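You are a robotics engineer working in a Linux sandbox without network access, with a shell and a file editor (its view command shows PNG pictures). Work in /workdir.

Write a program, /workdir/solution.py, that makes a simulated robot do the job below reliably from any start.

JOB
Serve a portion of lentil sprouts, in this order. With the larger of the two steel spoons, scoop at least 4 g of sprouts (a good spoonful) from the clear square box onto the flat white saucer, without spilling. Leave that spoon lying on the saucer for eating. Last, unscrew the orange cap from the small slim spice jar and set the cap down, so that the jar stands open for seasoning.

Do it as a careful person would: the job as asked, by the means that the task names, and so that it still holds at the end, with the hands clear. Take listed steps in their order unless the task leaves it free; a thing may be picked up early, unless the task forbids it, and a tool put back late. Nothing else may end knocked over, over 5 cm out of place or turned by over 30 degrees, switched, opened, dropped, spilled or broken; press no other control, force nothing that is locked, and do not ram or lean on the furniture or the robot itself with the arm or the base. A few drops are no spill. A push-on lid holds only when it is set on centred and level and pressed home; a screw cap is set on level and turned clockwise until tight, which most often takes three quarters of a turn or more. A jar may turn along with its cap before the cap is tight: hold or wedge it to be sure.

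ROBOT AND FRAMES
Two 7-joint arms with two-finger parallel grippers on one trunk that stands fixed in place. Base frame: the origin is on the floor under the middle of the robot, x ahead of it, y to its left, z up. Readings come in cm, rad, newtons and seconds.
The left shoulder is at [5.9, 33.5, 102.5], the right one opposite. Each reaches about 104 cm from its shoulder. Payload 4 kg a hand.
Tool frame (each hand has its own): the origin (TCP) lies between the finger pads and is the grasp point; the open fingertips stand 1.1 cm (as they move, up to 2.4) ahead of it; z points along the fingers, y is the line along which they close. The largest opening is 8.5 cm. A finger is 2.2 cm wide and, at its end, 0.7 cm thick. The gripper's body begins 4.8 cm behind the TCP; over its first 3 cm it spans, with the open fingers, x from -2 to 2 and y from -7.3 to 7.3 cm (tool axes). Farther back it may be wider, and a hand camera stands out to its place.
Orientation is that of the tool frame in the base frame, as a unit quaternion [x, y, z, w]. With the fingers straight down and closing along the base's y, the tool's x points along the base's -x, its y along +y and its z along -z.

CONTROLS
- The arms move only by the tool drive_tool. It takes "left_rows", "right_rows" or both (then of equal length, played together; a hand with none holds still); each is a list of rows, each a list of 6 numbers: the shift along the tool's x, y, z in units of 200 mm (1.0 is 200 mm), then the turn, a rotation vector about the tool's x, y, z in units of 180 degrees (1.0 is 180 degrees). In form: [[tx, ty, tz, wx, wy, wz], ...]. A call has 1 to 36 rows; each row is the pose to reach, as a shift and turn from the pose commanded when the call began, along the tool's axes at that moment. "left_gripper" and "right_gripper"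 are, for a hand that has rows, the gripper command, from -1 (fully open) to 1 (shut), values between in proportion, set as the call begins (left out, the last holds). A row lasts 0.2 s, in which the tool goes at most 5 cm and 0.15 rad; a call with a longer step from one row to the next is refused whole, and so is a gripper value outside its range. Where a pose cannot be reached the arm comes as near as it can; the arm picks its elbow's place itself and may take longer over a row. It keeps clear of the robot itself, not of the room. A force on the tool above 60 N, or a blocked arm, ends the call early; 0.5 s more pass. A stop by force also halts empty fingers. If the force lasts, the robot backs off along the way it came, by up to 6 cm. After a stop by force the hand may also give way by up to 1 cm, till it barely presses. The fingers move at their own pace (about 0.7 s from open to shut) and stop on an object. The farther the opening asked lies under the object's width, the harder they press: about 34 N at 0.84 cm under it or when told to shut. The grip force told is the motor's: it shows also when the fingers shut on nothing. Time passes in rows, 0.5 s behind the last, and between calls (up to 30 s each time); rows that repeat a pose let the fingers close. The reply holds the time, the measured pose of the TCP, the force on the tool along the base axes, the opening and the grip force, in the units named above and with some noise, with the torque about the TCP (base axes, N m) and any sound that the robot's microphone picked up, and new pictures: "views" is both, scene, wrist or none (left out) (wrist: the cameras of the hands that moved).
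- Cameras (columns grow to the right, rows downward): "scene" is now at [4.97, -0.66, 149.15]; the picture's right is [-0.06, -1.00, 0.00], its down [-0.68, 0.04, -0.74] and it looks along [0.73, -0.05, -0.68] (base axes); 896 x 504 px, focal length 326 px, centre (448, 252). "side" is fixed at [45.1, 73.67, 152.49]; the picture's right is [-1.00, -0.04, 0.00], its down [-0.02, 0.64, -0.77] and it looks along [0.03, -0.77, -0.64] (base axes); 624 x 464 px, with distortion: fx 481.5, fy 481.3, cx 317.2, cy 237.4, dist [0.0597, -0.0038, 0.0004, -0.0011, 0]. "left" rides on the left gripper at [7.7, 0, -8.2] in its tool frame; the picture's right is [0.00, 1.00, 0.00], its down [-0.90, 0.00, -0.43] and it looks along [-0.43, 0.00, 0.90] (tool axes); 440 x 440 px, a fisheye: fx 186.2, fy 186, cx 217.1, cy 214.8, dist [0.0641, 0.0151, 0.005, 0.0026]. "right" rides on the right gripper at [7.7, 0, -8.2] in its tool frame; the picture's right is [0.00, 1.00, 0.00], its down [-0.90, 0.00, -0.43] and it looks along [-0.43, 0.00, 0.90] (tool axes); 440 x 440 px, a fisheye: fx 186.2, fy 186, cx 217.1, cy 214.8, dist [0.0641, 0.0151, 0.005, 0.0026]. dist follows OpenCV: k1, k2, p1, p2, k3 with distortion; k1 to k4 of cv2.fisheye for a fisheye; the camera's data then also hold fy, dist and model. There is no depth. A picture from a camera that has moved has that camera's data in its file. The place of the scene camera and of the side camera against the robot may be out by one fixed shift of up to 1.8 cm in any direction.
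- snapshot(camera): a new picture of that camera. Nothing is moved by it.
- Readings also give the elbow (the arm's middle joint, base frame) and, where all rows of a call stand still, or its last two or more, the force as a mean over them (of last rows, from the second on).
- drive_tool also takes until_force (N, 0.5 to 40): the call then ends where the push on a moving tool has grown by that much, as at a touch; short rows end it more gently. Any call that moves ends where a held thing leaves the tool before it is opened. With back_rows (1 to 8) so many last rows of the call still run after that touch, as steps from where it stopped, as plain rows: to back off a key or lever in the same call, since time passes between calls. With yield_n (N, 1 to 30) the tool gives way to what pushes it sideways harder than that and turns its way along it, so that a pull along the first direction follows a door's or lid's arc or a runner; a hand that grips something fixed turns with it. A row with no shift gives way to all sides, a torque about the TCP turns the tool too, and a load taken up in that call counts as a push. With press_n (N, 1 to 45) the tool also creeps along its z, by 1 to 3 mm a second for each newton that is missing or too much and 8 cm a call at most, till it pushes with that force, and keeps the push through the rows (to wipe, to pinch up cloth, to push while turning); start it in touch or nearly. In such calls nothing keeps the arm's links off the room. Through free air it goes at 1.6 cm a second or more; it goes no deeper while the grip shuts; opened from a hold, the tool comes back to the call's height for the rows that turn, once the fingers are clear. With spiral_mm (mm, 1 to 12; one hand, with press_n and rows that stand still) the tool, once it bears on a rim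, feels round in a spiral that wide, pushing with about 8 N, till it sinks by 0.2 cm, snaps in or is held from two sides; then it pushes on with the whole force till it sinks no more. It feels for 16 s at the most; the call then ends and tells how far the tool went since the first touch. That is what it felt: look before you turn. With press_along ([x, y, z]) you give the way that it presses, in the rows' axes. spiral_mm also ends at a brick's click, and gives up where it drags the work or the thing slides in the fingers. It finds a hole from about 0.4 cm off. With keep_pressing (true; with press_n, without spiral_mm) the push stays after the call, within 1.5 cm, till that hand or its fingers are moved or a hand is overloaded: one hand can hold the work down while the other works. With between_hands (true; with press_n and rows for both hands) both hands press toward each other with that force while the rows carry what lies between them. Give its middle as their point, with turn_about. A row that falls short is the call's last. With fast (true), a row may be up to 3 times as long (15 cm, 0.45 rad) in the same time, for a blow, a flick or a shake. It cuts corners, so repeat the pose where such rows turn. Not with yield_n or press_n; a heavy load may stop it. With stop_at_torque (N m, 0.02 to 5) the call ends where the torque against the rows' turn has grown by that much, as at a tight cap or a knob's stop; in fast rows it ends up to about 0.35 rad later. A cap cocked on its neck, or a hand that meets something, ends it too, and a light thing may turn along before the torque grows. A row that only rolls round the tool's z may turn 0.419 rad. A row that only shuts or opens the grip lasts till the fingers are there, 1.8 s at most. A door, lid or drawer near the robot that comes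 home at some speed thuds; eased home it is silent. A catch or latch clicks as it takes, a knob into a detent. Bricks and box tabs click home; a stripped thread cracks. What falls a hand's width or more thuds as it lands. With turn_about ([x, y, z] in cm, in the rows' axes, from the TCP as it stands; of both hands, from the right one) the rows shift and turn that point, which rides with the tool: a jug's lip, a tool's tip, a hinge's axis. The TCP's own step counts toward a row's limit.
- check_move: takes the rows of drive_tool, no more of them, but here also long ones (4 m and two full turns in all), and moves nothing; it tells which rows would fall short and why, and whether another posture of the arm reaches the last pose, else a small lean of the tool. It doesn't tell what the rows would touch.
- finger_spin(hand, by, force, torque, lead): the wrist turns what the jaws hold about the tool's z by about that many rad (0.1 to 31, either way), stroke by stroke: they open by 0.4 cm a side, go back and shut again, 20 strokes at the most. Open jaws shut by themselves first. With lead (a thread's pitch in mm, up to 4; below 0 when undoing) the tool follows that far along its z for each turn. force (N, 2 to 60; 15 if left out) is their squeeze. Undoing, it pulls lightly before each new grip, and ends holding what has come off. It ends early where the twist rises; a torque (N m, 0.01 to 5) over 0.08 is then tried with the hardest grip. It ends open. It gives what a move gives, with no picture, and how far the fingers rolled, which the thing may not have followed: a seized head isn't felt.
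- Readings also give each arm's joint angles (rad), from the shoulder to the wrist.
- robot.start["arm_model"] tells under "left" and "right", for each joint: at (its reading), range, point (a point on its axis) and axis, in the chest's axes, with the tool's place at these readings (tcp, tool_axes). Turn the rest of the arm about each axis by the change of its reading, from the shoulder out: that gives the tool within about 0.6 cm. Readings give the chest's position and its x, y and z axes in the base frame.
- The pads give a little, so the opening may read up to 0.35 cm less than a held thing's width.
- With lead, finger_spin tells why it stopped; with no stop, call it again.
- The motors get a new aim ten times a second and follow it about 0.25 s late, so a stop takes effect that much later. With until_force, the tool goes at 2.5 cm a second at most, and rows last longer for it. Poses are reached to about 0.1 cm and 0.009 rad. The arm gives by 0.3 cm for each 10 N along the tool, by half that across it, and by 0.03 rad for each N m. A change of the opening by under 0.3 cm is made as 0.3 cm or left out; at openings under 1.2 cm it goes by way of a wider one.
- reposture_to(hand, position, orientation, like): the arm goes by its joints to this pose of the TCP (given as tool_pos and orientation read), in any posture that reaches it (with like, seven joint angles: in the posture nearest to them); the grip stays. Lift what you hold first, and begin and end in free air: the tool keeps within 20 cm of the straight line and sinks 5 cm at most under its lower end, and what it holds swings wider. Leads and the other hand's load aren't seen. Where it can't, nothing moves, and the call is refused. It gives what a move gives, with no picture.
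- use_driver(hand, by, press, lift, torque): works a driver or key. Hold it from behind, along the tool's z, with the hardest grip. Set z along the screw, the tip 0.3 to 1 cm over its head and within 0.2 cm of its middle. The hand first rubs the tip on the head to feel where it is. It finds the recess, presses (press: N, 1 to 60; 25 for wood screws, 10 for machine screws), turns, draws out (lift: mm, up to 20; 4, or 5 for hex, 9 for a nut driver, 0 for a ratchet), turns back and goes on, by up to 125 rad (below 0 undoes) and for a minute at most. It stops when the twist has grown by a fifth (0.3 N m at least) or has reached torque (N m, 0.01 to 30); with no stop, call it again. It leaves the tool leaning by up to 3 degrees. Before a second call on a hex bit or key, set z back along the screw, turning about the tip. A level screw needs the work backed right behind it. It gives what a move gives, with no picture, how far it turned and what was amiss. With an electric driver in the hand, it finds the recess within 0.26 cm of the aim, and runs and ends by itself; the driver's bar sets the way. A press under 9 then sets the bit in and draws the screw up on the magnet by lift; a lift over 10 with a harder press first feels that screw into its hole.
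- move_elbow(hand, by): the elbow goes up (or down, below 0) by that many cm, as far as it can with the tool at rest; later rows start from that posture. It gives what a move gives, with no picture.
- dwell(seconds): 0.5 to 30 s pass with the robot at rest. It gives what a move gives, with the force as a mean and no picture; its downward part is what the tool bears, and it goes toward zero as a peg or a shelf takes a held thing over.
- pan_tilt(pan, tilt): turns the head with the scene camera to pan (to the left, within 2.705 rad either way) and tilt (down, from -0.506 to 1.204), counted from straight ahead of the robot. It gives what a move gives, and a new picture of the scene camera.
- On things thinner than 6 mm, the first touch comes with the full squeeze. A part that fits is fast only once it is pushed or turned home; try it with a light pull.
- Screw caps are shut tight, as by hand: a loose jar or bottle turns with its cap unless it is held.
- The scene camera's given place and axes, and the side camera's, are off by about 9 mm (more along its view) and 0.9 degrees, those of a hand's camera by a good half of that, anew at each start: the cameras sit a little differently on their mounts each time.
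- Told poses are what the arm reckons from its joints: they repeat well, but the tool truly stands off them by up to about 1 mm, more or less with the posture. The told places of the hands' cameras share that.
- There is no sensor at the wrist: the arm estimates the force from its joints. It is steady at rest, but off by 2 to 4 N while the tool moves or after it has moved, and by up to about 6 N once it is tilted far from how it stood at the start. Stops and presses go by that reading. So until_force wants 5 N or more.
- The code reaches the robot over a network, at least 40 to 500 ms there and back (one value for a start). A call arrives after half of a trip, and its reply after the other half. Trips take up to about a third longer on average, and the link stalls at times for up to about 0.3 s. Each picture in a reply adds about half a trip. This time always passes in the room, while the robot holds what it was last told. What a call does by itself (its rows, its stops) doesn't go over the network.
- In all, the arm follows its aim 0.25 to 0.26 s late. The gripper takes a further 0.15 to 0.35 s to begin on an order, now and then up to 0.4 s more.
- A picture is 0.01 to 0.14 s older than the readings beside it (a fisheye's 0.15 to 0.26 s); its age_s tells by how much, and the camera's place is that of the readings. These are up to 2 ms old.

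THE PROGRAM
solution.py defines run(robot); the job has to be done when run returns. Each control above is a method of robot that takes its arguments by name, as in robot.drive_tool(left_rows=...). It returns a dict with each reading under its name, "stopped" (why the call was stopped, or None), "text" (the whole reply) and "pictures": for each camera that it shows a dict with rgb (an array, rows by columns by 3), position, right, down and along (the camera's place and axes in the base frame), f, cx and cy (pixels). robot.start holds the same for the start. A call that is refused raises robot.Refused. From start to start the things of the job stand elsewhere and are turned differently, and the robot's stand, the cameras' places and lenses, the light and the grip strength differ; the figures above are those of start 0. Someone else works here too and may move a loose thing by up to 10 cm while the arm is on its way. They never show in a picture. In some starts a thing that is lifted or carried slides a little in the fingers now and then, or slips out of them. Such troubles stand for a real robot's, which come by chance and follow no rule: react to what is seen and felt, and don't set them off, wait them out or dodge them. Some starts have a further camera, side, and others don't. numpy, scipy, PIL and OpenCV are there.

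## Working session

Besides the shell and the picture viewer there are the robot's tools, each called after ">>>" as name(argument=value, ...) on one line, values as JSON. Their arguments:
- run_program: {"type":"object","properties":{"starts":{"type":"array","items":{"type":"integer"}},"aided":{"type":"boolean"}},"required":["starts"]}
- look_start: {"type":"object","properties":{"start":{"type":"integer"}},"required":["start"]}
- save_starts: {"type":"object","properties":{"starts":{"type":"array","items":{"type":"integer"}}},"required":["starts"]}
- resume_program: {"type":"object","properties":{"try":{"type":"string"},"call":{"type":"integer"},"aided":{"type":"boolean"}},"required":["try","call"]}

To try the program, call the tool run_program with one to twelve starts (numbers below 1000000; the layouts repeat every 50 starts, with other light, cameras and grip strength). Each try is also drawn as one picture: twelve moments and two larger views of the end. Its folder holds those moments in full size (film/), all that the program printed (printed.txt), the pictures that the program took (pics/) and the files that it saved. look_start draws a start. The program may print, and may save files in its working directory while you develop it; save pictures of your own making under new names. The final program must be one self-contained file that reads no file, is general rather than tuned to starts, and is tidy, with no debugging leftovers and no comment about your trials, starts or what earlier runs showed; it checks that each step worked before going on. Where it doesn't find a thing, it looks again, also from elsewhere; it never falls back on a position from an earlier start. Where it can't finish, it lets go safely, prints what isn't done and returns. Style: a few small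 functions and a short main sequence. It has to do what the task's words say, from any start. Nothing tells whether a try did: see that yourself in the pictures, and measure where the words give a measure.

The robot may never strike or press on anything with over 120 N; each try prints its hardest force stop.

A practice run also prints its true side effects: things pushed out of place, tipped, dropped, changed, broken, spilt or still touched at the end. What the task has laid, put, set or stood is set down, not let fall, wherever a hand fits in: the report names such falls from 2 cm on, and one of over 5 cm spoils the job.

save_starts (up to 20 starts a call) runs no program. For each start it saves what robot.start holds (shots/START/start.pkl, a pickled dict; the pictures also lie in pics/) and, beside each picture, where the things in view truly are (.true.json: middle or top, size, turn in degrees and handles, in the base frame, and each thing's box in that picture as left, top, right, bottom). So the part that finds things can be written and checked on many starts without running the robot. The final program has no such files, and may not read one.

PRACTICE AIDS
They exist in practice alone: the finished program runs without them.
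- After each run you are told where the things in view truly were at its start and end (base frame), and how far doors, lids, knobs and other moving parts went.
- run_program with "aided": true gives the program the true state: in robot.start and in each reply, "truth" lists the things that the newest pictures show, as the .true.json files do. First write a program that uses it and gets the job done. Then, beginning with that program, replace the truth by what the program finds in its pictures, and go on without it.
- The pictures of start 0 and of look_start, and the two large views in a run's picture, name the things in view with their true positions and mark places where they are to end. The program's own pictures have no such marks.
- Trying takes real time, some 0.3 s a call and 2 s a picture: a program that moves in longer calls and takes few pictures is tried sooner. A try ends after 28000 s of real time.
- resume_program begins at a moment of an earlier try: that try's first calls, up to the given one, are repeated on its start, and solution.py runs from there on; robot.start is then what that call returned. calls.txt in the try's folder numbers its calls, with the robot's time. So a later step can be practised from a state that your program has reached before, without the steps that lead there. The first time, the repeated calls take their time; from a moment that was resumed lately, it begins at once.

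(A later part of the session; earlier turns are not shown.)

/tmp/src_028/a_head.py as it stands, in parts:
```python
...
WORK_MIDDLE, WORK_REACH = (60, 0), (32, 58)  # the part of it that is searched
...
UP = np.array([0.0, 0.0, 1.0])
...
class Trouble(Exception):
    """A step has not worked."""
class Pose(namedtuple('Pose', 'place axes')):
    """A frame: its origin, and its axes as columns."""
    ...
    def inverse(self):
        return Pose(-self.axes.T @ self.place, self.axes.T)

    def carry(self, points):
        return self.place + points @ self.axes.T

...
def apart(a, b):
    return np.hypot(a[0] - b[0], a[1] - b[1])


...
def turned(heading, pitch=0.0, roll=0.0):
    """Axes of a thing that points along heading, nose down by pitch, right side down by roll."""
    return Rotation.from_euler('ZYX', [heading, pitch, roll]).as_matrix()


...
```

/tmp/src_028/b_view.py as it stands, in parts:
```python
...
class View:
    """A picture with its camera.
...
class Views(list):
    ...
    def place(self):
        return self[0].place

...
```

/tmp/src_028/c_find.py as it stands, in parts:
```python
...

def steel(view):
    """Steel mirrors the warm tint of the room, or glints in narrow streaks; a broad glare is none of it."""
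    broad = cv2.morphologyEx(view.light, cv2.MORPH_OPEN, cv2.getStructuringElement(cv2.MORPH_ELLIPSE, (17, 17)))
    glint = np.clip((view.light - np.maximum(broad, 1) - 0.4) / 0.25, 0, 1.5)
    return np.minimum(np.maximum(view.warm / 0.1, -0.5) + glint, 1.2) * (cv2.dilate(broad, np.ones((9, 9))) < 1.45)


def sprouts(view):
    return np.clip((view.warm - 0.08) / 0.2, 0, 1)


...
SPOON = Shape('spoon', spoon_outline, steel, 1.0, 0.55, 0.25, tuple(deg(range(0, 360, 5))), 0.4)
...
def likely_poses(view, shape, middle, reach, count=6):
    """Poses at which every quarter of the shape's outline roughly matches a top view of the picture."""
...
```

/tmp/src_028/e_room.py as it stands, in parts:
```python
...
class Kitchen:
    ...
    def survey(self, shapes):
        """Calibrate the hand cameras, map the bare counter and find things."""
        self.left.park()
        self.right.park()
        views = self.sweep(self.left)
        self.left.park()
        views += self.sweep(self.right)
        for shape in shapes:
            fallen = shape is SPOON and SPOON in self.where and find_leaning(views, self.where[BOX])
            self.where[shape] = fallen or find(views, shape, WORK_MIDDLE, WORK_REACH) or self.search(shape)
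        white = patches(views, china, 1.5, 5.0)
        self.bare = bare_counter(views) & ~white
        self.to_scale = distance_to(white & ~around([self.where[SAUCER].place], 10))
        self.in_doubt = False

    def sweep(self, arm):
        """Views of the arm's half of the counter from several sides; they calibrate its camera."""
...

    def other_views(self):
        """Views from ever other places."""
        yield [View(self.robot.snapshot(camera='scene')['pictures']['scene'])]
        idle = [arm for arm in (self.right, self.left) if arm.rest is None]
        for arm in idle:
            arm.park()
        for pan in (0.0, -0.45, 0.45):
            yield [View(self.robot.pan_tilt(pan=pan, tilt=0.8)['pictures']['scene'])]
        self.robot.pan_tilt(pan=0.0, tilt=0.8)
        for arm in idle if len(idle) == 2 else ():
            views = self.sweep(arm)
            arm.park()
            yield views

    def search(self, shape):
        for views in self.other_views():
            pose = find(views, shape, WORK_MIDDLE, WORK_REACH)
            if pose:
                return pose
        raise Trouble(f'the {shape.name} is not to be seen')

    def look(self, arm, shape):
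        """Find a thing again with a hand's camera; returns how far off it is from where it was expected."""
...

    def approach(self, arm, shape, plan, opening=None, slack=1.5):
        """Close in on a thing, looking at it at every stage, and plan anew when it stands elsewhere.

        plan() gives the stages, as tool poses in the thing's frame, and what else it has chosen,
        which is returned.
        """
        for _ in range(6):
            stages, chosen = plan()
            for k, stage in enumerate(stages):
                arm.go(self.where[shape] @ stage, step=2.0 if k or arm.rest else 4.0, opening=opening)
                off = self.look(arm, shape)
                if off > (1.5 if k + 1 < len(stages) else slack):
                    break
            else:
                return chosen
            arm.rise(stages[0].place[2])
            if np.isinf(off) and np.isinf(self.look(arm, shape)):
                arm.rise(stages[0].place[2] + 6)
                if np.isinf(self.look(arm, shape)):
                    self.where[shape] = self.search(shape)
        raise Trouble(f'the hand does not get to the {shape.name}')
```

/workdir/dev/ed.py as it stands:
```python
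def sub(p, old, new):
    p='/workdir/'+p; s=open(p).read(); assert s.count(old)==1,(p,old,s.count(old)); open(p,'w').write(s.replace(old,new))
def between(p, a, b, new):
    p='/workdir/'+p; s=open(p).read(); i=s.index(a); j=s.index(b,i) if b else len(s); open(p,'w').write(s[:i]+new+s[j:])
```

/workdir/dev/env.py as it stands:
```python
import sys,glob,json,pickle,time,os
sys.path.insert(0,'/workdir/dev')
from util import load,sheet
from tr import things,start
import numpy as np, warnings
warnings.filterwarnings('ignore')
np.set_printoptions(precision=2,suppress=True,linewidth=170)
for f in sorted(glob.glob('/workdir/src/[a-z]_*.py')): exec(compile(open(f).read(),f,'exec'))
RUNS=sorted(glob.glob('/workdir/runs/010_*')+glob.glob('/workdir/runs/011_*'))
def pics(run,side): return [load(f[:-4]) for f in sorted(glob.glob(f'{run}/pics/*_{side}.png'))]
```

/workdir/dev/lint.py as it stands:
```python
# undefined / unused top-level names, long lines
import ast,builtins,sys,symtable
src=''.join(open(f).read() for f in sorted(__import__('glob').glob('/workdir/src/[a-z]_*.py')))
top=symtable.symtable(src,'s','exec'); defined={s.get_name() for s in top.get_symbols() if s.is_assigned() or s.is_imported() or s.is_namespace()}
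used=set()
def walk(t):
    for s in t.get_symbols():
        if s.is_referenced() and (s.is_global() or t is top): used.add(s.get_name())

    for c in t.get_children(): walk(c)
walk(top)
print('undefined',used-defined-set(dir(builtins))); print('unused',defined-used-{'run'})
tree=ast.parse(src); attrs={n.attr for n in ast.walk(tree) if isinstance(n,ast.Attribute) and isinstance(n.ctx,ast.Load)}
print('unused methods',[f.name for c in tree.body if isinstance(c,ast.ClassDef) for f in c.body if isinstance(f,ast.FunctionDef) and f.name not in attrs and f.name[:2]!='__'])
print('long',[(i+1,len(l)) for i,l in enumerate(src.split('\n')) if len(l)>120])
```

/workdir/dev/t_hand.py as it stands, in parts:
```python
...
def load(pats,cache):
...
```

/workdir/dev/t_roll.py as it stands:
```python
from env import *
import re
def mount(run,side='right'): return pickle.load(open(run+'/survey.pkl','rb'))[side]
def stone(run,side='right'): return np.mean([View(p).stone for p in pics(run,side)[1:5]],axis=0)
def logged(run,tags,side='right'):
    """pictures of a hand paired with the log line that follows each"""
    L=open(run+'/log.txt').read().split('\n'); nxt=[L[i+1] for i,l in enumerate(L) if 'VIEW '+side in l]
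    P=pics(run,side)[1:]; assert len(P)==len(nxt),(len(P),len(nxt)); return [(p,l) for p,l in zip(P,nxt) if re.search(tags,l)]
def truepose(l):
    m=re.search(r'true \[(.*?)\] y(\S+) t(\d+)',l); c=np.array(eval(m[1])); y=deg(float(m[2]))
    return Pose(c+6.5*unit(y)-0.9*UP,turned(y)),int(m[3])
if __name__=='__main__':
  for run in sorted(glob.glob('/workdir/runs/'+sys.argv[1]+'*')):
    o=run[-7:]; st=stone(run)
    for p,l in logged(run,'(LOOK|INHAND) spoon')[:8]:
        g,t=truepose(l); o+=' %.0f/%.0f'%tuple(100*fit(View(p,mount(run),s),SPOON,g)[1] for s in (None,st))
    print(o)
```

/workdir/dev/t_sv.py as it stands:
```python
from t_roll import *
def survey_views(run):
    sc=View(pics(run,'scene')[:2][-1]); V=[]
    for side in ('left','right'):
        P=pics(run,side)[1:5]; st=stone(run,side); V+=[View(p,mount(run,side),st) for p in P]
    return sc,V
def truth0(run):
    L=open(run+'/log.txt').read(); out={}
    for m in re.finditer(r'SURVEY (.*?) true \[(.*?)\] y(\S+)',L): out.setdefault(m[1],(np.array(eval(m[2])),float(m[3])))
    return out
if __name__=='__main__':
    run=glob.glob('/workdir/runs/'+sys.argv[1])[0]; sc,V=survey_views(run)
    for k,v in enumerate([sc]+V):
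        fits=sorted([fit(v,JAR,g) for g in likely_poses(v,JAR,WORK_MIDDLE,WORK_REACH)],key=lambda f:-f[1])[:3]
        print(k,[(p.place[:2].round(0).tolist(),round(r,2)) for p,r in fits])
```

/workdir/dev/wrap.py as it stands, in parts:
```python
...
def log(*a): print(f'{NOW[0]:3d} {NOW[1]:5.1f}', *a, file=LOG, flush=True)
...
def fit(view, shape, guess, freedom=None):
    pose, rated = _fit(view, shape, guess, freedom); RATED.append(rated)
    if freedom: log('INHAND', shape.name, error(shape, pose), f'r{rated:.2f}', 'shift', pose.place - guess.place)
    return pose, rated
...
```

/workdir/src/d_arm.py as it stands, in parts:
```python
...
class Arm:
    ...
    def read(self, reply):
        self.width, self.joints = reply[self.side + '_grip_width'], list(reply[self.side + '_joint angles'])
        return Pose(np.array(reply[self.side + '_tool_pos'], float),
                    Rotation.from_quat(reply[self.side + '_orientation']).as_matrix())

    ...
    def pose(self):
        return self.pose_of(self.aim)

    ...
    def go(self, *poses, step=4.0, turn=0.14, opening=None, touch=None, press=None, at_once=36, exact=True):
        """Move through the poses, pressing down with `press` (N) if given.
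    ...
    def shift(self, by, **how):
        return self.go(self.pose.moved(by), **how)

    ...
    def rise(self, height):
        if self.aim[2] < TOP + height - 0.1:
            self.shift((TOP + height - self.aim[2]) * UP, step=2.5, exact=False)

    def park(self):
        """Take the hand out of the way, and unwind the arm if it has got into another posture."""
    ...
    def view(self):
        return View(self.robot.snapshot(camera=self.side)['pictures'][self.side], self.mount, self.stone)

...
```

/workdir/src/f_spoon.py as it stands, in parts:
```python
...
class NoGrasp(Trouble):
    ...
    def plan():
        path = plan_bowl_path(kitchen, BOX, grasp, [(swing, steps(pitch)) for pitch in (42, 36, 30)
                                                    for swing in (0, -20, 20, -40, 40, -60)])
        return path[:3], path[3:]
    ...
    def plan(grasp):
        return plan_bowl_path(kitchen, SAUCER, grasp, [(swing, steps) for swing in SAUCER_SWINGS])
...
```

View /tmp/a.png

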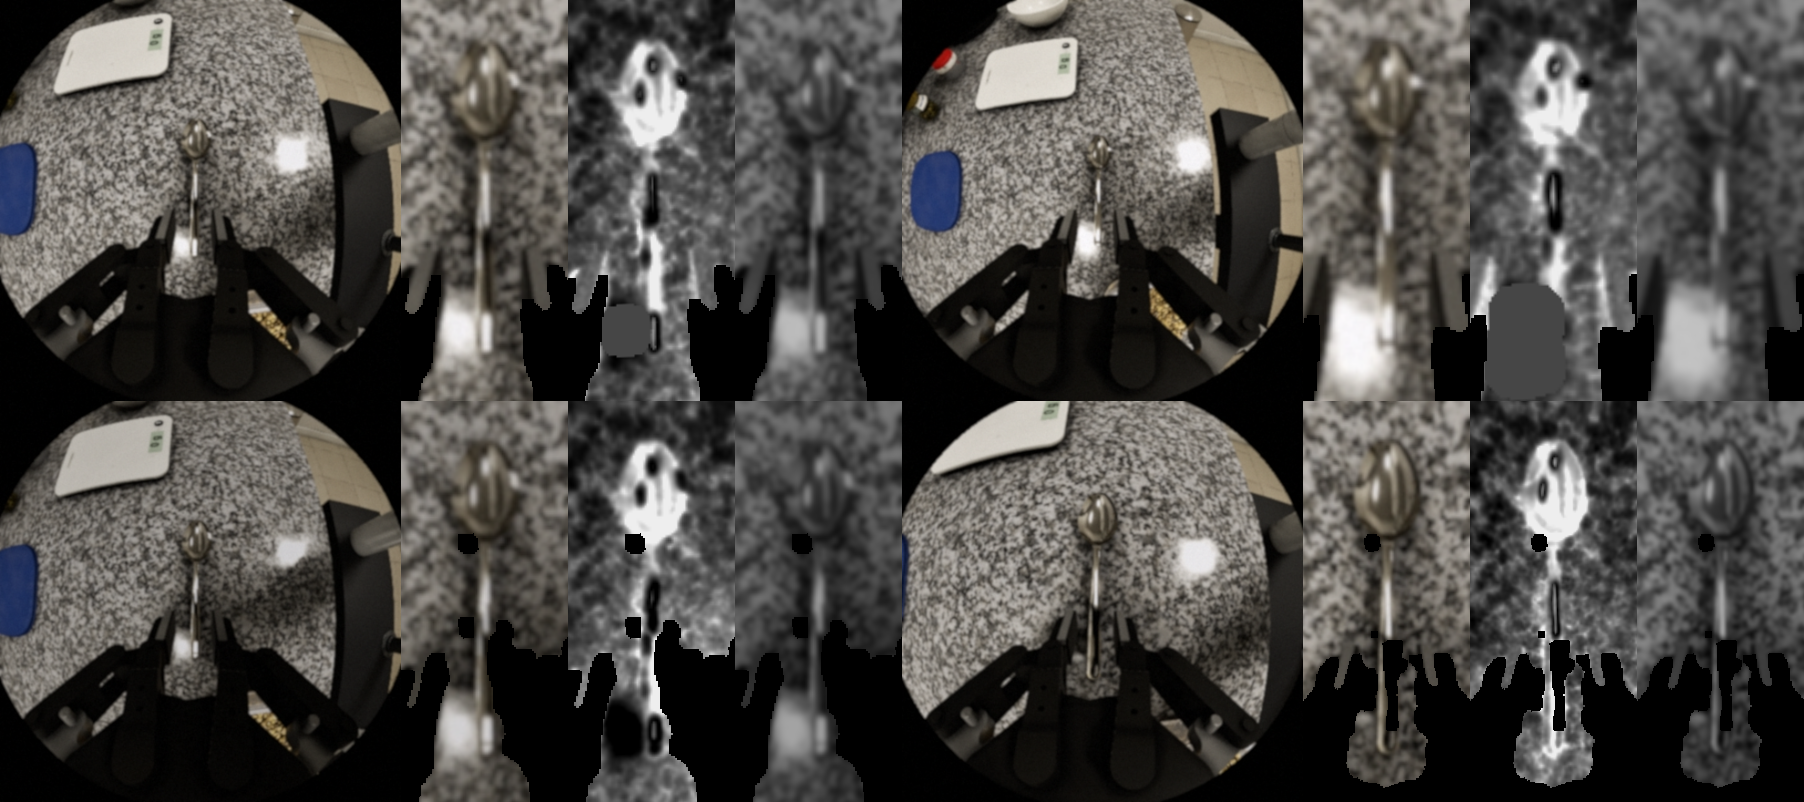

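```bash
cd /workdir/dev && cat > mk_set.py <<'E'
from t_roll import *
S=[]
for run in sorted(glob.glob('/workdir/runs/02[02-9]_*')+glob.glob('/workdir/runs/03*_*')):
    try: st=stone(run); L=logged(run,'LOOK spoon'); m=mount(run)
    except Exception as e: continue
    keep=[(p,l) for p,l in L if re.search(r'true \[\S+ \S+ 90.9\]',l) and truepose(l)[1]<25 and (' off 0.' in l or '184' in run or '160' in run)]
    if len(keep)>6: keep=[keep[i] for i in np.linspace(0,len(keep)-1,6).astype(int)]
    for p,l in keep: p=dict(p); p['rgb']=p['rgb'].astype(np.uint8); S.append((run[14:]+' '+l.split()[1],p,m,st,tuple(truepose(l)[0])))
pickle.dump(S,open('/tmp/looks.pkl','wb')); print(len(S))
E
python3 mk_set.py; cat > t_tint5.py <<'E'
from t_roll import *
S=pickle.load(open('/tmp/looks.pkl','rb'))
K=cv2.getStructuringElement(cv2.MORPH_ELLIPSE,(17,17))
def parts(view):
    broad=cv2.morphologyEx(view.light,cv2.MORPH_OPEN,K); return broad,(cv2.dilate(broad,np.ones((9,9)))<1.45)
def local(img,k=21):
    return img-(cv2.medianBlur(np.clip(img*250+128,0,255).astype(np.uint8),k).astype(np.float32)-128)/250
def v1(view):
    broad,ok=parts(view); glint=np.clip((view.light-np.maximum(broad,1)-0.25)/0.25,0,1.5)
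    return np.minimum(np.maximum(view.warm/0.1,-0.5)+glint,1.2)*ok
def v2(view):
    broad,ok=parts(view); glint=np.clip((view.light-np.maximum(broad,1)-0.4)/0.25,0,1.5)
    cool=np.clip(-local(view.warm)/0.05-0.5,0,1.5)*np.clip((view.light-1)/0.2,0,1)
    return np.minimum(np.maximum(view.warm/0.1,-0.5)+glint+cool,1.2)*ok
def v3(view):
    broad,ok=parts(view); glint=np.clip((view.light-np.maximum(broad,1)-0.4)/0.25,0,1.5)
    cool=np.clip(-local(view.warm)/0.05-0.5,0,1.5)*np.clip((view.light-1)/0.2,0,1)
    return np.minimum(np.maximum(local(view.warm,61)/0.1,-0.5)+glint+cool,1.2)*ok
def v4(view):
    broad,ok=parts(view); around=np.maximum(cv2.medianBlur(np.clip(view.light*100,0,255).astype(np.uint8),21)/100,0.8)
    glint=np.clip((view.light/around-1.4)/0.25,0,1.5)
    cool=np.clip(-local(view.warm)/0.05-0.5,0,1.5)*np.clip((view.light/around-1)/0.2,0,1)
    return np.minimum(np.maximum(local(view.warm,61)/0.1,-0.5)+glint+cool,1.2)*ok
FL=Pose(np.array([-13.,0,0]),turned(np.pi))
if __name__=='__main__':
  V={n:globals()[n] for n in sys.argv[1:]}; R={n:[] for n in V}
  for name,p,m,st,g in S:
    v=View(p,m,st); g=Pose(*g)
    for n,f in V.items():
        t=f(v); sh=SPOON._replace(tint=lambda _:t); pose,r=fit(v,sh,g); e=g.inverse().carry(pose.carry(np.array([-10.,0,0])))+[10,0,0]
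        R[n].append((r,fit(v,sh,g@FL)[1],abs(e[0]),abs(e[1])))
  for n,a in R.items():
    a=np.array(a); print(n,'true pct 0,2,5,10,50',np.percentile(a[:,0],[0,2,5,10,50]),'<.4:',(a[:,0]<.4).sum(),'margin',np.percentile(a[:,0]-a[:,1],[0,2,5,10,50]),'err95',np.percentile(a[:,2:],95,axis=0),'max',a[:,2:].max(0))
    print('   ',[(S[i][0][:3]+S[i][0][9:],round(a[i,0],2)) for i in a[:,0].argsort()[:9]])
E
timeout 560 python3 t_tint5.py steel v1 v2 v3 v4 | sed 's/np.float64//g'
```

```text
338
steel true pct 0,2,5,10,50 [0.   0.27 0.49 0.57 0.86] <.4: 11 margin [-0.21  0.09  0.2   0.35  0.61] err95 [0.36 0.23] max [0.85 0.4 ]
    [('029160 106.4', (0.0)), ('029160 81.3', (0.0)), ('029160 98.5', (0.0)), ('029184 77.2', (0.18)), ('029184 259.1', (0.18)), ('029184 180.2', (0.2)), ('029184 89.2', (0.27)), ('029184 436.8', (0.27)), ('02479 74.3', (0.35))]
v1 true pct 0,2,5,10,50 [0.   0.31 0.54 0.6  0.88] <.4: 10 margin [-0.21  0.14  0.25  0.36  0.63] err95 [0.39 0.24] max [0.88 0.4 ]
    [('02338 77.7', (0.0)), ('029160 106.4', (0.0)), ('029160 98.5', (0.0)), ('029160 81.3', (0.0)), ('029184 259.1', (0.23)), ('029184 77.2', (0.26)), ('029184 180.2', (0.26)), ('02480 403.2', (0.33)), ('029184 436.8', (0.36))]
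v2 true pct 0,2,5,10,50 [0.   0.4  0.5  0.57 0.86] <.4: 8 margin [-0.21  0.12  0.26  0.35  0.62] err95 [0.37 0.25] max [0.85 0.37]
    [('029160 81.3', (0.0)), ('029160 98.5', (0.0)), ('029160 106.4', (0.0)), ('029184 180.2', (0.34)), ('029184 77.2', (0.34)), ('029184 89.2', (0.35)), ('02480 403.2', (0.39)), ('02480 388.4', (0.4)), ('02479 74.3', (0.41))]
v3 true pct 0,2,5,10,50 [0.   0.39 0.47 0.54 0.8 ] <.4: 8 margin [-0.39  0.12  0.25  0.31  0.58] err95 [0.37 0.24] max [1.09 0.37]
    [('029160 98.5', (0.0)), ('029160 106.4', (0.0)), ('029160 81.3', (0.0)), ('02480 388.4', (0.37)), ('029184 89.2', (0.37)), ('029184 77.2', (0.38)), ('02480 403.2', (0.38)), ('028125 90.9', (0.39)), ('02338 69.5', (0.41))]
v4 true pct 0,2,5,10,50 [0.   0.41 0.49 0.57 0.82] <.4: 6 margin [-0.39  0.1   0.26  0.35  0.6 ] err95 [0.41 0.23] max [0.78 0.41]
    [('029160 98.5', (0.0)), ('029160 106.4', (0.0)), ('029160 81.3', (0.0)), ('02338 69.5', (0.3)), ('02480 388.4', (0.37)), ('02480 403.2', (0.39)), ('028138 76.3', (0.41)), ('028125 90.9', (0.42)), ('02213 625.5', (0.46))]
```

```bash
cd /workdir/dev && cat > t_sv4.py <<'E'
from t_tint5 import *
# survey: support of the true spoon against the best false one
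V={n:globals()[n] for n in sys.argv[2:]}; R={n:[] for n in V}; names=[]
for run in sorted(glob.glob('/workdir/runs/02[289]_*'))[int(sys.argv[1])::2]:
    views=[]
    for side in ('left','right'):
        st=stone(run,side); m=mount(run,side); views+=[View(p,m,st) for p in pics(run,side)[1:5]]
    g,_=truepose([l for l in open(run+'/log.txt') if 'SURVEY spoon' in l][0]); names.append(run[14:17]+run[23:])
    for n,f in V.items():
        T={id(v):f(v) for v in views}; sh=SPOON._replace(tint=lambda v:T[id(v)])
        by=[[fit(v,sh,q) for q in likely_poses(v,sh,WORK_MIDDLE,WORK_REACH)] for v in views]
        sup=lambda fo: fo[1]**3+sum(max([r for p,r in fs if apart(p.place,fo[0].place)<2],default=0)**3 for fs in by)
        A=[fo for fs in by for fo in fs if fo[1]>=.4]; ok=lambda fo: apart(fo[0].place,g.place)<2.5
        R[n].append((max([sup(a) for a in A if ok(a)],default=0),max([sup(a) for a in A if not ok(a)],default=0.01)))
    print(names[-1],*['%.1f/%.1f'%R[n][-1] for n in V],end=' | ',flush=True)
E
(timeout 570 python3 t_sv4.py 0 steel v2 v4 > /tmp/o0 2>&1 & timeout 570 python3 t_sv4.py 1 steel v2 v4 > /tmp/o1 2>&1; wait); cat /tmp/o0 /tmp/o1 | fold -w 200; echo; cd ..; grep -v -e VIEW -e check -e CAL -e " go " -e SURVEY runs/029_start160/log.txt | head -32 | cut -c1-110
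```

```text
02213 1.7/0.0 1.7/0.0 1.9/0.0 | 02215 4.5/0.0 4.5/0.0 4.1/0.0 | 02218 3.0/0.0 3.0/0.0 2.8/0.0 | 02220 3.2/0.4 3.2/0.4 2.7/0.1 | 02222 2.5/0.3 2.5/0.2 2.5/0.2 | 02225 3.7/0.4 3.7/0.4 4.0/0.4 | 028103 2
.4/0.0 2.3/0.0 2.6/0.3 | 028113 2.0/0.0 2.0/0.0 2.1/0.0 | 028117 2.3/0.0 2.3/0.0 2.7/0.1 | 028125 2.7/0.3 2.7/0.3 3.1/0.2 | 028130 1.5/0.0 1.5/0.0 1.9/0.0 | 02214 4.2/0.0 4.2/0.0 5.0/0.8 | 02217 2.5/0
.0 2.5/0.0 3.0/0.1 | 02219 1.6/0.0 1.6/0.0 2.2/0.2 | 02221 3.4/0.0 3.4/0.0 3.5/0.2 | 02224 3.5/0.2 3.4/0.2 3.4/0.2 | 02226 2.7/0.0 2.7/0.0 3.4/0.0 | 028110 1.0/0.0 1.0/0.0 1.5/0.2 | 028115 1.6/0.9 1.6
/0.9 1.6/0.9 | 028123 2.8/0.0 2.8/0.0 2.8/0.0 | 028128 2.1/0.0 2.1/0.0 2.2/0.0 | 028134 1.4/0.4 1.4/0.4 1.7/0.3 | 
 27  47.6 TROUBLE test drag
 27  47.6 PLAN drag [-8.57 -0.12  2.65] [ 0.24  0.42 -0.88] -120 [0. 6. 0.]
 29  73.7 LOOK spoon off 0.1 true [76.8, -22.8, 90.9] y-102.0 t0 err [0.07 0.06 0.  ] 1deg r0.97 n1 
 31  75.4 LOOK spoon off 6.3 true [68.9, -23.6, 90.9] y-91.0 t14 err [2.34 0.24 0.  ] -6deg r0.68 n7 
 32  77.8 PLAN drag [-9.  -0.   2.6] [-0.25  0.   -0.97] 180 [0. 6. 0.]
 34  81.3 LOOK spoon off inf true [68.9, -23.6, 90.9] y-91.0 t14 err [2.34 0.24 0.  ] -6deg r0.00 n7 
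 35  81.3 LOOK spoon off inf true [68.9, -23.6, 90.9] y-91.0 t14 err [2.34 0.24 0.  ] -6deg r0.00 n7 
 37  85.5 LOOK spoon off 3.4 true [68.9, -23.6, 90.9] y-91.0 t14 err [0.12 0.29 0.  ] 2deg r0.82 n7 
 37  85.5 PLAN drag [-8.5 -0.   2.4] [ 0.  0. -1.] 180 [0. 6. 0.]
 39  88.2 LOOK spoon off inf true [68.9, -23.6, 90.9] y-91.0 t14 err [0.12 0.29 0.  ] 2deg r0.26 n7 
 40  88.2 LOOK spoon off inf true [68.9, -23.6, 90.9] y-91.0 t14 err [0.12 0.29 0.  ] 2deg r0.25 n7 
 42  91.6 LOOK spoon off 0.1 true [68.9, -23.6, 90.9] y-91.0 t14 err [0.13 0.17 0.  ] 2deg r0.82 n1 
 42  91.6 PLAN drag [-8.5 -0.   2.4] [ 0.  0. -1.] 180 [0. 6. 0.]
 44  93.3 LOOK spoon off inf true [68.9, -23.6, 90.9] y-91.0 t14 err [0.13 0.17 0.  ] 2deg r0.20 n7 
 45  93.3 LOOK spoon off inf true [68.9, -23.6, 90.9] y-91.0 t14 err [0.13 0.17 0.  ] 2deg r0.12 n7 
 47  96.8 LOOK spoon off 0.1 true [68.9, -23.6, 90.9] y-91.0 t14 err [0.15 0.22 0.  ] 2deg r0.85 n1 
 47  96.8 PLAN drag [-8.5 -0.   2.4] [ 0.  0. -1.] 180 [0. 6. 0.]
 49  98.5 LOOK spoon off inf true [68.9, -23.6, 90.9] y-91.0 t14 err [0.15 0.22 0.  ] 2deg r0.20 n7 
 50  98.5 LOOK spoon off 6.7 true [68.9, -23.6, 90.9] y-91.0 t14 err [-0.01  6.9   0.  ] -2deg r0.42 n7 
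 50  98.5 PLAN drag [-8.93  0.25  2.6 ] [-0.21  0.12 -0.97] 150 [4.24 4.24 0.  ]
 52 102.9 LOOK spoon off inf true [68.9, -23.6, 90.9] y-91.0 t14 err [-0.01  6.9   0.  ] -2deg r0.23 n7 
 53 102.9 LOOK spoon off inf true [68.9, -23.6, 90.9] y-91.0 t14 err [-0.01  6.9   0.  ] -2deg r0.22 n7 
 55 106.4 LOOK spoon off inf true [68.9, -23.6, 90.9] y-91.0 t14 err [-0.01  6.9   0.  ] -2deg r0.28 n7 
 59 115.3 SEARCH spoon true [68.9, -23.6, 90.9] y-91.0 t14 err [22.03 73.59  0.  ] -58deg
 59 115.3 TROUBLE the hand does not get to the spoon
 92 163.1 INHAND spoon true [68.9, -23.6, 90.9] y-91.0 t14 err [-15.16  27.07   7.93] r0.19 shift [0.56 0.93 1
 92 163.1 PLAN spoon [-8.94  0.    2.58] [ 0.25 -0.   -0.97] (array([ 70., -24.,  90.]), 8)
 94 187.8 LOOK spoon off 0.3 true [68.9, -23.6, 90.9] y-91.0 t14 err [0.05 0.27 0.  ] 1deg r0.87 n1 
 96 189.5 LOOK spoon off 0.2 true [68.9, -23.6, 90.9] y-91.0 t14 err [0.04 0.06 0.  ] 1deg r0.86 n1 
 98 193.0 PRESSED
109 213.7 PLAN spoon [-10.97   0.     2.63] [ 0.48 -0.   -0.88] None
111 215.0 LOOK spoon off 0.3 true [63.5, -25.0, 90.9] y7.0 t0 err [-0.03  0.09  0.  ] -0deg r0.88 n1 
```

```bash
cd /workdir/dev && python3 - <<'E'
s=open('t_tint5.py').read()
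s=s.replace("FL=Pose",'''def median(image,size):
    low,span=-0.5,2.55
    return low+cv2.medianBlur(np.clip((image-low)/span*255,0,255).astype(np.uint8),size).astype(np.float32)*span/255
def v5(view):
    broad,ok=parts(view); bright=view.light/np.maximum(median(view.light,21),0.8)
    glint=np.clip((bright-1.4)/0.25,0,1.5)
    cool=np.clip(-local(view.warm)/0.05-0.5,0,1.5)*np.clip((bright-1)/0.2,0,1)
    return np.minimum(np.maximum(view.warm/0.1,-0.5)+glint+cool,1.2)*ok
def v6(view):
    broad,ok=parts(view); bright=view.light/np.maximum(cv2.blur(view.light,(21,21)),0.8)
    glint=np.clip((bright-1.4)/0.25,0,1.5)
    cool=np.clip((cv2.blur(view.warm,(21,21))-view.warm)/0.05-0.5,0,1.5)*np.clip((bright-1)/0.2,0,1)
    return np.minimum(np.maximum(view.warm/0.1,-0.5)+glint+cool,1.2)*ok
def v7(view):
    broad,ok=parts(view); bright=view.light/np.maximum(cv2.blur(view.light,(21,21)),0.8)
    cool=np.clip(cv2.blur(view.warm,(21,21))-view.warm,0,0.1)
    glint=np.clip((bright-1.4+4*cool)/0.2,0,1.7)
    return np.minimum(np.maximum(view.warm/0.1,-0.5)+glint,1.2)*ok
FL=Pose''',1)
open('t_tint5.py','w').write(s)
E
(timeout 570 python3 t_tint5.py v5 v6 v7 | sed 's/np.float64//g' > /tmp/o0 2>&1; timeout 400 python3 t_sv4.py 0 v5 v6 v7 >> /tmp/o0 2>&1) & timeout 570 python3 t_sv4.py 1 v5 v6 v7 > /tmp/o1 2>&1; wait; cat /tmp/o0 /tmp/o1 | fold -w 250; echo; cat t_inbox2.py | head -30
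```

```text
v5 true pct 0,2,5,10,50 [0.   0.43 0.54 0.62 0.89] <.4: 6 margin [-0.39  0.14  0.27  0.37  0.64] err95 [0.37 0.22] max [0.8  0.41]
    [('029160 98.5', (0.0)), ('029160 106.4', (0.0)), ('029160 81.3', (0.0)), ('02338 77.7', (0.0)), ('029184 89.2', (0.34)), ('02480 388.4', (0.4)), ('028125 90.9', (0.42)), ('02480 403.2', (0.43)), ('02338 69.5', (0.43))]
v6 true pct 0,2,5,10,50 [0.   0.4  0.53 0.59 0.84] <.4: 6 margin [-0.38  0.12  0.21  0.35  0.6 ] err95 [0.38 0.23] max [0.84 0.39]
    [('02226 68.6', (0.0)), ('029160 98.5', (0.0)), ('029160 81.3', (0.0)), ('029160 106.4', (0.0)), ('029184 89.2', (0.27)), ('02480 388.4', (0.39)), ('028125 90.9', (0.4)), ('02480 403.2', (0.4)), ('02338 69.5', (0.41))]
v7 true pct 0,2,5,10,50 [0.   0.4  0.53 0.59 0.85] <.4: 7 margin [-0.37  0.1   0.24  0.36  0.61] err95 [0.41 0.23] max [0.8  0.37]
    [('029160 106.4', (0.0)), ('029160 98.5', (0.0)), ('029160 81.3', (0.0)), ('02226 68.6', (0.0)), ('02480 403.2', (0.36)), ('02480 388.4', (0.37)), ('029184 89.2', (0.38)), ('02338 69.5', (0.41)), ('028125 90.9', (0.43))]
02213 1.9/0.0 1.7/0.2 1.7/0.2 | 02215 4.7/0.0 4.1/0.0 4.1/0.0 | 02218 3.2/0.0 2.7/0.0 2.9/0.2 | 02220 3.3/0.4 2.9/0.0 2.8/0.2 | 02222 2.6/0.2 2.4/0.0 2.5/0.5 | 02225 4.1/0.4 4.0/0.0 4.0/0.0 | 028103 2.3/0.0 2.3/0.3 2.3/0.1 | 02214 4.9/0.0 4.7/0.2 4.8
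/0.2 | 02217 3.0/0.0 2.9/0.0 3.0/0.0 | 02219 2.2/0.0 1.8/0.0 1.8/0.0 | 02221 3.7/0.0 3.6/0.2 3.6/0.0 | 02224 3.4/0.3 3.3/0.0 3.4/0.3 | 02226 3.4/0.0 3.1/0.0 3.2/0.0 | 028110 1.4/0.0 1.2/0.2 1.2/0.1 | 028115 1.7/0.8 1.2/0.0 1.4/0.4 | 028123 2.9/0.0 2.
9/0.0 2.9/0.0 | 028128 2.4/0.0 2.2/0.0 2.3/0.0 | 
from t_inbox import *
from t_sv import survey_views
for name,V,true,box in cases():
    print(name,'neg',end=' '); find_leaning(survey_views(glob.glob('/workdir/runs/02[23]_'+name)[-1])[1],box); print('pos',end=' ')
    t=time.time(); p=find_leaning(V,box); t=time.time()-t
    o=f'{t:.0f}s'
    if p: e=true.inverse()@p; o+=f' bowl {e.place} grip {e.carry(np.array([-11,0,.8]))-[-11,0,.8]} ang {Rotation.from_matrix(e.axes).as_euler("ZYX",degrees=True).round()}'
    print(o)
```

```bash
cd /workdir/dev && python3 - <<'E'
from ed import *
f='src/c_find.py'
between(f,'def steel(view):','def sprouts(view)','''def surround(image):
    """The median of the pixels around each."""
    return cv2.medianBlur(np.clip(100 * image + 50.5, 0, 255).astype(np.uint8), 21).astype(np.float32) / 100 - 0.5


def steel(view):
    """Steel mirrors the warm tint of the room, or glints white in narrow streaks; a broad glare is none of it."""
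    bright = view.light / np.maximum(surround(view.light), 0.8)
    white = np.clip((surround(view.warm) - view.warm) / 0.05 - 0.5, 0, 1.5) * np.clip((bright - 1) / 0.2, 0, 1)
    glint = np.clip((bright - 1.4) / 0.25, 0, 1.5) + white
    broad = cv2.morphologyEx(view.light, cv2.MORPH_OPEN, cv2.getStructuringElement(cv2.MORPH_ELLIPSE, (17, 17)))
    return np.minimum(np.maximum(view.warm / 0.1, -0.5) + glint, 1.2) * (cv2.dilate(broad, np.ones((9, 9))) < 1.45)


''')
f='src/e_room.py'
sub(f,'''        self.left.park()
        self.right.park()
        views = self.sweep(self.left)
        self.left.park()
        views += self.sweep(self.right)
        for shape in shapes:
''','''        views = self.both_sweeps()
        for shape in shapes:
''')
between(f,'    def other_views(self):','    def search(self','''    def both_sweeps(self):
        self.left.park()
        self.right.park()
        views = self.sweep(self.left)
        self.left.park()
        return views + self.sweep(self.right)

    def other_views(self):
        """Views from ever other places: the hands' if they are free, and the head's."""
        if self.right.rest is None:
            yield self.both_sweeps()
            self.right.park()
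        for pan in (0.0, -0.45, 0.45):
            yield [View(self.robot.pan_tilt(pan=pan, tilt=0.8)['pictures']['scene'])]

''')
between(f,'    def approach(self','        raise Trouble(f\'the hand does not get to','''    def find_again(self, arm, shape):
        """Look for a thing that is not where it was expected: from here, from higher up, and from elsewhere."""
        if np.isinf(self.look(arm, shape)):
            arm.shift(6 * UP, exact=False)
            if np.isinf(self.look(arm, shape)):
                self.where[shape] = self.search(shape)

    def approach(self, arm, shape, plan, opening=None, slack=1.5):
        """Close in on a thing, looking at it at every stage, and plan anew when it stands elsewhere.

        plan() gives the stages, as tool poses in the thing's frame, and what else it has chosen,
        which is returned.
        """
        hidden = False                      # whether the thing has proved to be there where a near view misses it
        for _ in range(6):
            stages, chosen = plan()
            for k, stage in enumerate(stages):
                arm.go(self.where[shape] @ stage, step=2.0 if k or arm.rest else 4.0, opening=opening)
                off = self.look(arm, shape)
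                if off > (1.5 if k + 1 < len(stages) else slack) and not (hidden and np.isinf(off)):
                    break
            else:
                return chosen
            arm.rise(stages[0].place[2])
            expected = self.where[shape]
            if np.isinf(off):
                self.find_again(arm, shape)
            hidden = np.isinf(off) and apart(expected.place, self.where[shape].place) < 1
''')
E
python3 lint.py; sed -n '/def find_again/,$p' ../src/e_room.py | tail -8; cat t_inbox.py | head -30; timeout 500 python3 t_inbox2.py
```

```text
undefined set()
unused {'spoon_press'}
unused methods []
long []
            arm.rise(stages[0].place[2])
            expected = self.where[shape]
            if np.isinf(off):
                self.find_again(arm, shape)
            hidden = np.isinf(off) and apart(expected.place, self.where[shape].place) < 1
        raise Trouble(f'the hand does not get to the {shape.name}')


from t_roll import *
def cases():
    for run in sorted(glob.glob('/workdir/runs/023_*'))+['/workdir/runs/022_start25']:
        L=open(run+'/log.txt').read().split('\n')
        end=eval([l for l in L if ' END ' in l][0].split('END ')[1]); c,y,t=end['spoon']
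        if c[2]<93: continue
        ax=turned(deg(y),deg(t)); true=Pose(np.array(c)-ax@[-6.5,0,.9],ax); V=[]
        for side in ('left','right'):
            P=pics(run,side)[1:]; first=[k for k,p in enumerate(P) if abs(p['position'][2]-P[0]['position'][2])+apart(p['position'],P[0]['position'])<.5 and k+3<len(P) and apart(P[k+1]['position'],P[1]['position'])<.5][-1]
            st=stone(run,side); V+=[View(p,mount(run,side),st) for p in P[first:first+4]]
        box=pickle.load(open(run+'/survey.pkl','rb'))['where']['sprout box']
        yield run[-7:],V,true,Pose(*box)
if __name__=='__main__':
    rows=[]
    for name,V,true,box in list(cases())[::3]:
        row=[]
        for v in (V[3],V[5],V[6]):
            u,w=v.project(true.carry(np.array([-6.,0,1]))); u,w=int(np.clip(u,55,385)),int(np.clip(w,55,385)); s=np.s_[w-55:w+55,u-55:u+55]
            t=steel(v)-1.7*np.clip((v.warm-.2)/.1,0,1)
            row+=[v.rgb[s],np.repeat(np.clip(90+130*t[s][...,None],0,255),3,2)]
        rows.append(np.hstack(row))
    cv2.imwrite('/tmp/a.png',cv2.resize(np.vstack(rows)[...,::-1].astype(np.uint8),None,fx=2,fy=2))
start13 neg pos 2s bowl [-0.24  0.03  0.05] grip [-0.25 -0.02 -0.23] ang [ 0. -1. -1.]
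start15 neg pos 2s bowl [-0.13 -0.18 -0.03] grip [-0.15 -0.27 -0.47] ang [ 0. -2. -0.]
start27 neg pos 2s bowl [-0.14 -0.03  0.11] grip [-0.15  0.05 -0.14] ang [-0. -1.  0.]
start29 neg pos 2s bowl [-0.14  0.17 -0.04] grip [-0.16  0.25 -0.26] ang [-0. -1. -0.]
start30 neg pos 3s bowl [-0.21 -0.02  0.23] grip [-0.22  0.05  0.15] ang [-0. -0.  0.]
start31 neg pos 2s bowl [-0.19 -0.07  0.3 ] grip [-0.21  0.01 -0.06] ang [-0. -2.  0.]
start32 neg pos 2s bowl [-0.15  0.02  0.18] grip [-0.16 -0.    0.05] ang [ 0. -1. -1.]
start35 neg pos 2s bowl [-0.18 -0.02  0.12] grip [-0.2   0.   -0.28] ang [-0. -2.  0.]
start37 neg pos 2s bowl [ 0.05 -0.21  0.26] grip [ 0.04 -0.22  0.08] ang [ 0. -1. -1.]
start38 neg pos 2s bowl [-0.34 -0.1   0.36] grip [-0.37 -0.04 -0.11] ang [-0. -2. -1.]
start39 neg pos 2s bowl [-0.07  0.01  0.17] grip [-0.09  0.08 -0.21] ang [-0. -2.  0.]
start25 neg pos 2s bowl [ 0.35 -0.03  0.24] grip [ 0.33  0.06 -0.09] ang [-0. -2.  0.]
```

```bash
cd /workdir && wc -l src/*.py && cat dev/build.sh && cat src/a_head.py src/b_view.py
```

```text
   77 src/a_head.py
  110 src/b_view.py
  197 src/c_find.py
  200 src/d_arm.py
  121 src/e_room.py
  315 src/f_spoon.py
  157 src/g_jar.py
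   26 src/h_main.py
 1203 total
#!/bin/bash
cd /workdir; cat src/[a-z]_*.py > solution.py; [ "$1" = dev ] && cat dev/wrap.py >> solution.py; python3 -c "import ast;ast.parse(open('solution.py').read())"; wc -l solution.py
"""Serve lentil sprouts on the saucer, leave the spoon there and open the spice jar.

Lengths are in cm, angles in rad, places in the robot's base frame.
"""
import itertools
from collections import namedtuple

import cv2
import numpy as np
from scipy.ndimage import distance_transform_edt, map_coordinates
from scipy.optimize import least_squares
from scipy.spatial import KDTree
from scipy.spatial.transform import Rotation

TOP = 90.0                                   # height of the counter
WORK_MIDDLE, WORK_REACH = (60, 0), (32, 58)  # the part of it that is searched
CELL = 0.2                                   # and the size of a cell in its maps
BOX_RIM = 6.7                                # height of the sprout box
UP = np.array([0.0, 0.0, 1.0])
deg = np.radians


class Trouble(Exception):
    """A step has not worked."""


class Pose(namedtuple('Pose', 'place axes')):
    """A frame: its origin, and its axes as columns."""

    def moved(self, by):
        return Pose(self.place + by, self.axes)

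    def __matmul__(self, inner):
        return Pose(self.place + self.axes @ inner.place, self.axes @ inner.axes)

    def inverse(self):
        return Pose(-self.axes.T @ self.place, self.axes.T)

    def carry(self, points):
        return self.place + points @ self.axes.T

    @property
    def heading(self):
        return np.arctan2(self.axes[1, 0], self.axes[0, 0])


def unit(heading):
    return np.array([np.cos(heading), np.sin(heading), 0.0])


def at(place, height):
    """The point that lies `height` over the counter at `place`."""
    return np.array([place[0], place[1], TOP + height])


def apart(a, b):
    return np.hypot(a[0] - b[0], a[1] - b[1])


def wrap(angle):
    return (angle + np.pi) % (2 * np.pi) - np.pi


def turned(heading, pitch=0.0, roll=0.0):
    """Axes of a thing that points along heading, nose down by pitch, right side down by roll."""
    return Rotation.from_euler('ZYX', [heading, pitch, roll]).as_matrix()


def hand(heading, lean=0.0):
    """Tool axes with the camera on the side of heading and the fingers leaning that way from straight down."""
    return turned(heading, -lean, np.pi)


def ring(radius, count=48):
    return radius * np.array([unit(a) for a in np.arange(count) * 2 * np.pi / count])


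# ---------------------------------------------------------------- pictures

class View:
    """A picture with its camera.

    `mount` is a correction (shift, turn) in the camera's own axes, `stone` the counter's colour in that camera.
    """

    def __init__(self, picture, mount=np.zeros(6), stone=None):
        self.picture = picture
        self.place, self.axes = camera_pose(picture, mount)
        self.rgb = np.asarray(picture['rgb'], np.float32)
        smooth = cv2.GaussianBlur(self.rgb, (0, 0), 3)
        self.clear = np.ones(self.rgb.shape[:2], np.float32)
        if stone is None:
            stone = np.nanmedian(self.sample(smooth, grid((64, 0), (22, 45), 1.0, 0.0)), axis=(0, 1))
        self.stone = stone
        lit = ((smooth / stone).max(2) > 0.3).astype(np.uint8)
        self.clear = cv2.erode(lit, np.ones((5, 5))).astype(np.float32)      # not the black fingers or the lens's rim
        colour = cv2.GaussianBlur(self.rgb, (0, 0), 0.8) / stone
        red, green, blue = np.log(colour + 0.08).transpose(2, 0, 1)
        self.light = colour.mean(2)                  # 1 is the counter's brightness
        self.pale = colour.min(2)
        self.warm = (red + green) / 2 - blue         # 0 is the counter's tint
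        self.red = red - green

    def project(self, points):
        lens = self.picture
        x, y, z = np.moveaxis((points - self.place) @ self.axes.T, -1, 0)
        if lens.get('model') == 'fisheye':
            across = np.hypot(x, y) + 1e-9
            angle = np.arctan2(across, z)
            scale = angle * np.polyval([*lens['dist'][::-1], 1], angle ** 2) / across
        else:
            scale = 1 / np.maximum(z, 1e-3)
        return lens['f'] * x * scale + lens['cx'], lens.get('fy', lens['f']) * y * scale + lens['cy']

    def sample(self, image, points):
        """The image's values at points in the room; nan where the camera can't see them."""
        if image.ndim == 3:
            return np.stack([self.sample(image[..., k], points) for k in range(3)], -1)
        u, v = self.project(points)
        seen = map_coordinates(self.clear, [v, u], order=0) > 0
        return np.where(seen, map_coordinates(image, [v, u], order=1), np.nan)


class Views(list):
    """Several views taken as one, in which a point has the mean of the values that they give it."""

    @property
    def place(self):
        return self[0].place

    def sample(self, images, points):
        values = np.ma.masked_invalid([view.sample(image, points) for view, image in zip(self, images)])
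        return values.mean(0).filled(np.nan)


def camera_pose(picture, mount):
    axes = np.array([picture['right'], picture['down'], picture['along']], float)
    return picture['position'] + mount[:3] @ axes, Rotation.from_rotvec(mount[3:]).as_matrix() @ axes


def grid(middle, reach, step, height):
    """A level grid of points, indexed by x and then y."""
    x, y = (middle[k] + step * np.arange(-int(reach[k] / step), int(reach[k] / step) + 1) for k in (0, 1))
    return np.stack(np.broadcast_arrays(x[:, None], y[None, :], TOP + height), -1)


def stone_matches(one, other, middle, step=0.125, half=14, search=20):
    """Pairs of places where two views put the same patch of the counter's pattern."""
    points = grid(middle, (24, 24), step, 0.0)
    a, b = (view.sample(view.light, points).astype(np.float32) for view in (one, other))
    wide = half + search
    for i, j in itertools.product(range(wide, len(a) - wide, 2 * half), repeat=2):
        patch = a[i - half:i + half + 1, j - half:j + half + 1]
        area = b[i - wide:i + wide + 1, j - wide:j + wide + 1]
        if np.isnan(patch).any() or np.isnan(area).mean() > 0.2 or patch.std() < 0.06:
            continue
        fit = cv2.matchTemplate(np.nan_to_num(area, nan=1.0), patch, cv2.TM_CCOEFF_NORMED)
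        m, n = np.unravel_index(fit.argmax(), fit.shape)
        if fit[m, n] > 0.6 and 0 < min(m, n) and max(m, n) < 2 * search:
            peak = [0.5 * (lo - hi) / (lo - 2 * mid + hi) for lo, mid, hi in (fit[m - 1:m + 2, n], fit[m, n - 1:n + 2])]
            yield points[i, j], points[i, j] + step * np.array([m - search + peak[0], n - search + peak[1], 0])


def calibrate(pictures, middle):
    """How a hand camera truly sits: the mount with which its pictures of the counter agree."""
    def on_counter(picture, rays, mount):
        place, axes = camera_pose(picture, mount)
        rays = rays @ axes
        return (place + rays * (TOP - place[2]) / rays[:, 2:])[:, :2]

    mount = np.zeros(6)
    for _ in range(2):
        pairs = []
        for one, other in itertools.combinations([View(picture, mount) for picture in pictures], 2):
            found = np.reshape(list(stone_matches(one, other, middle)), (-1, 2, 3))
            pairs.append([(view.picture, (found[:, k] - view.place) @ view.axes.T)
                          for k, view in enumerate((one, other))])

        def misfit(guess):
            gaps = [(on_counter(*a, guess) - on_counter(*b, guess)).ravel() for a, b in pairs]
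            return np.concatenate(gaps + [guess * [0.1, 0.1, 0.1, 6, 6, 6]])
        result = least_squares(misfit, mount, loss='soft_l1', f_scale=0.2, x_scale=[1, 1, 1, 0.02, 0.02, 0.02])
        result = least_squares(misfit, result.x, loss='cauchy', f_scale=0.05, x_scale=[1, 1, 1, 0.02, 0.02, 0.02])
        mount = result.x
    return mount, int((np.abs(result.fun) < 0.1).sum() // 2)
```

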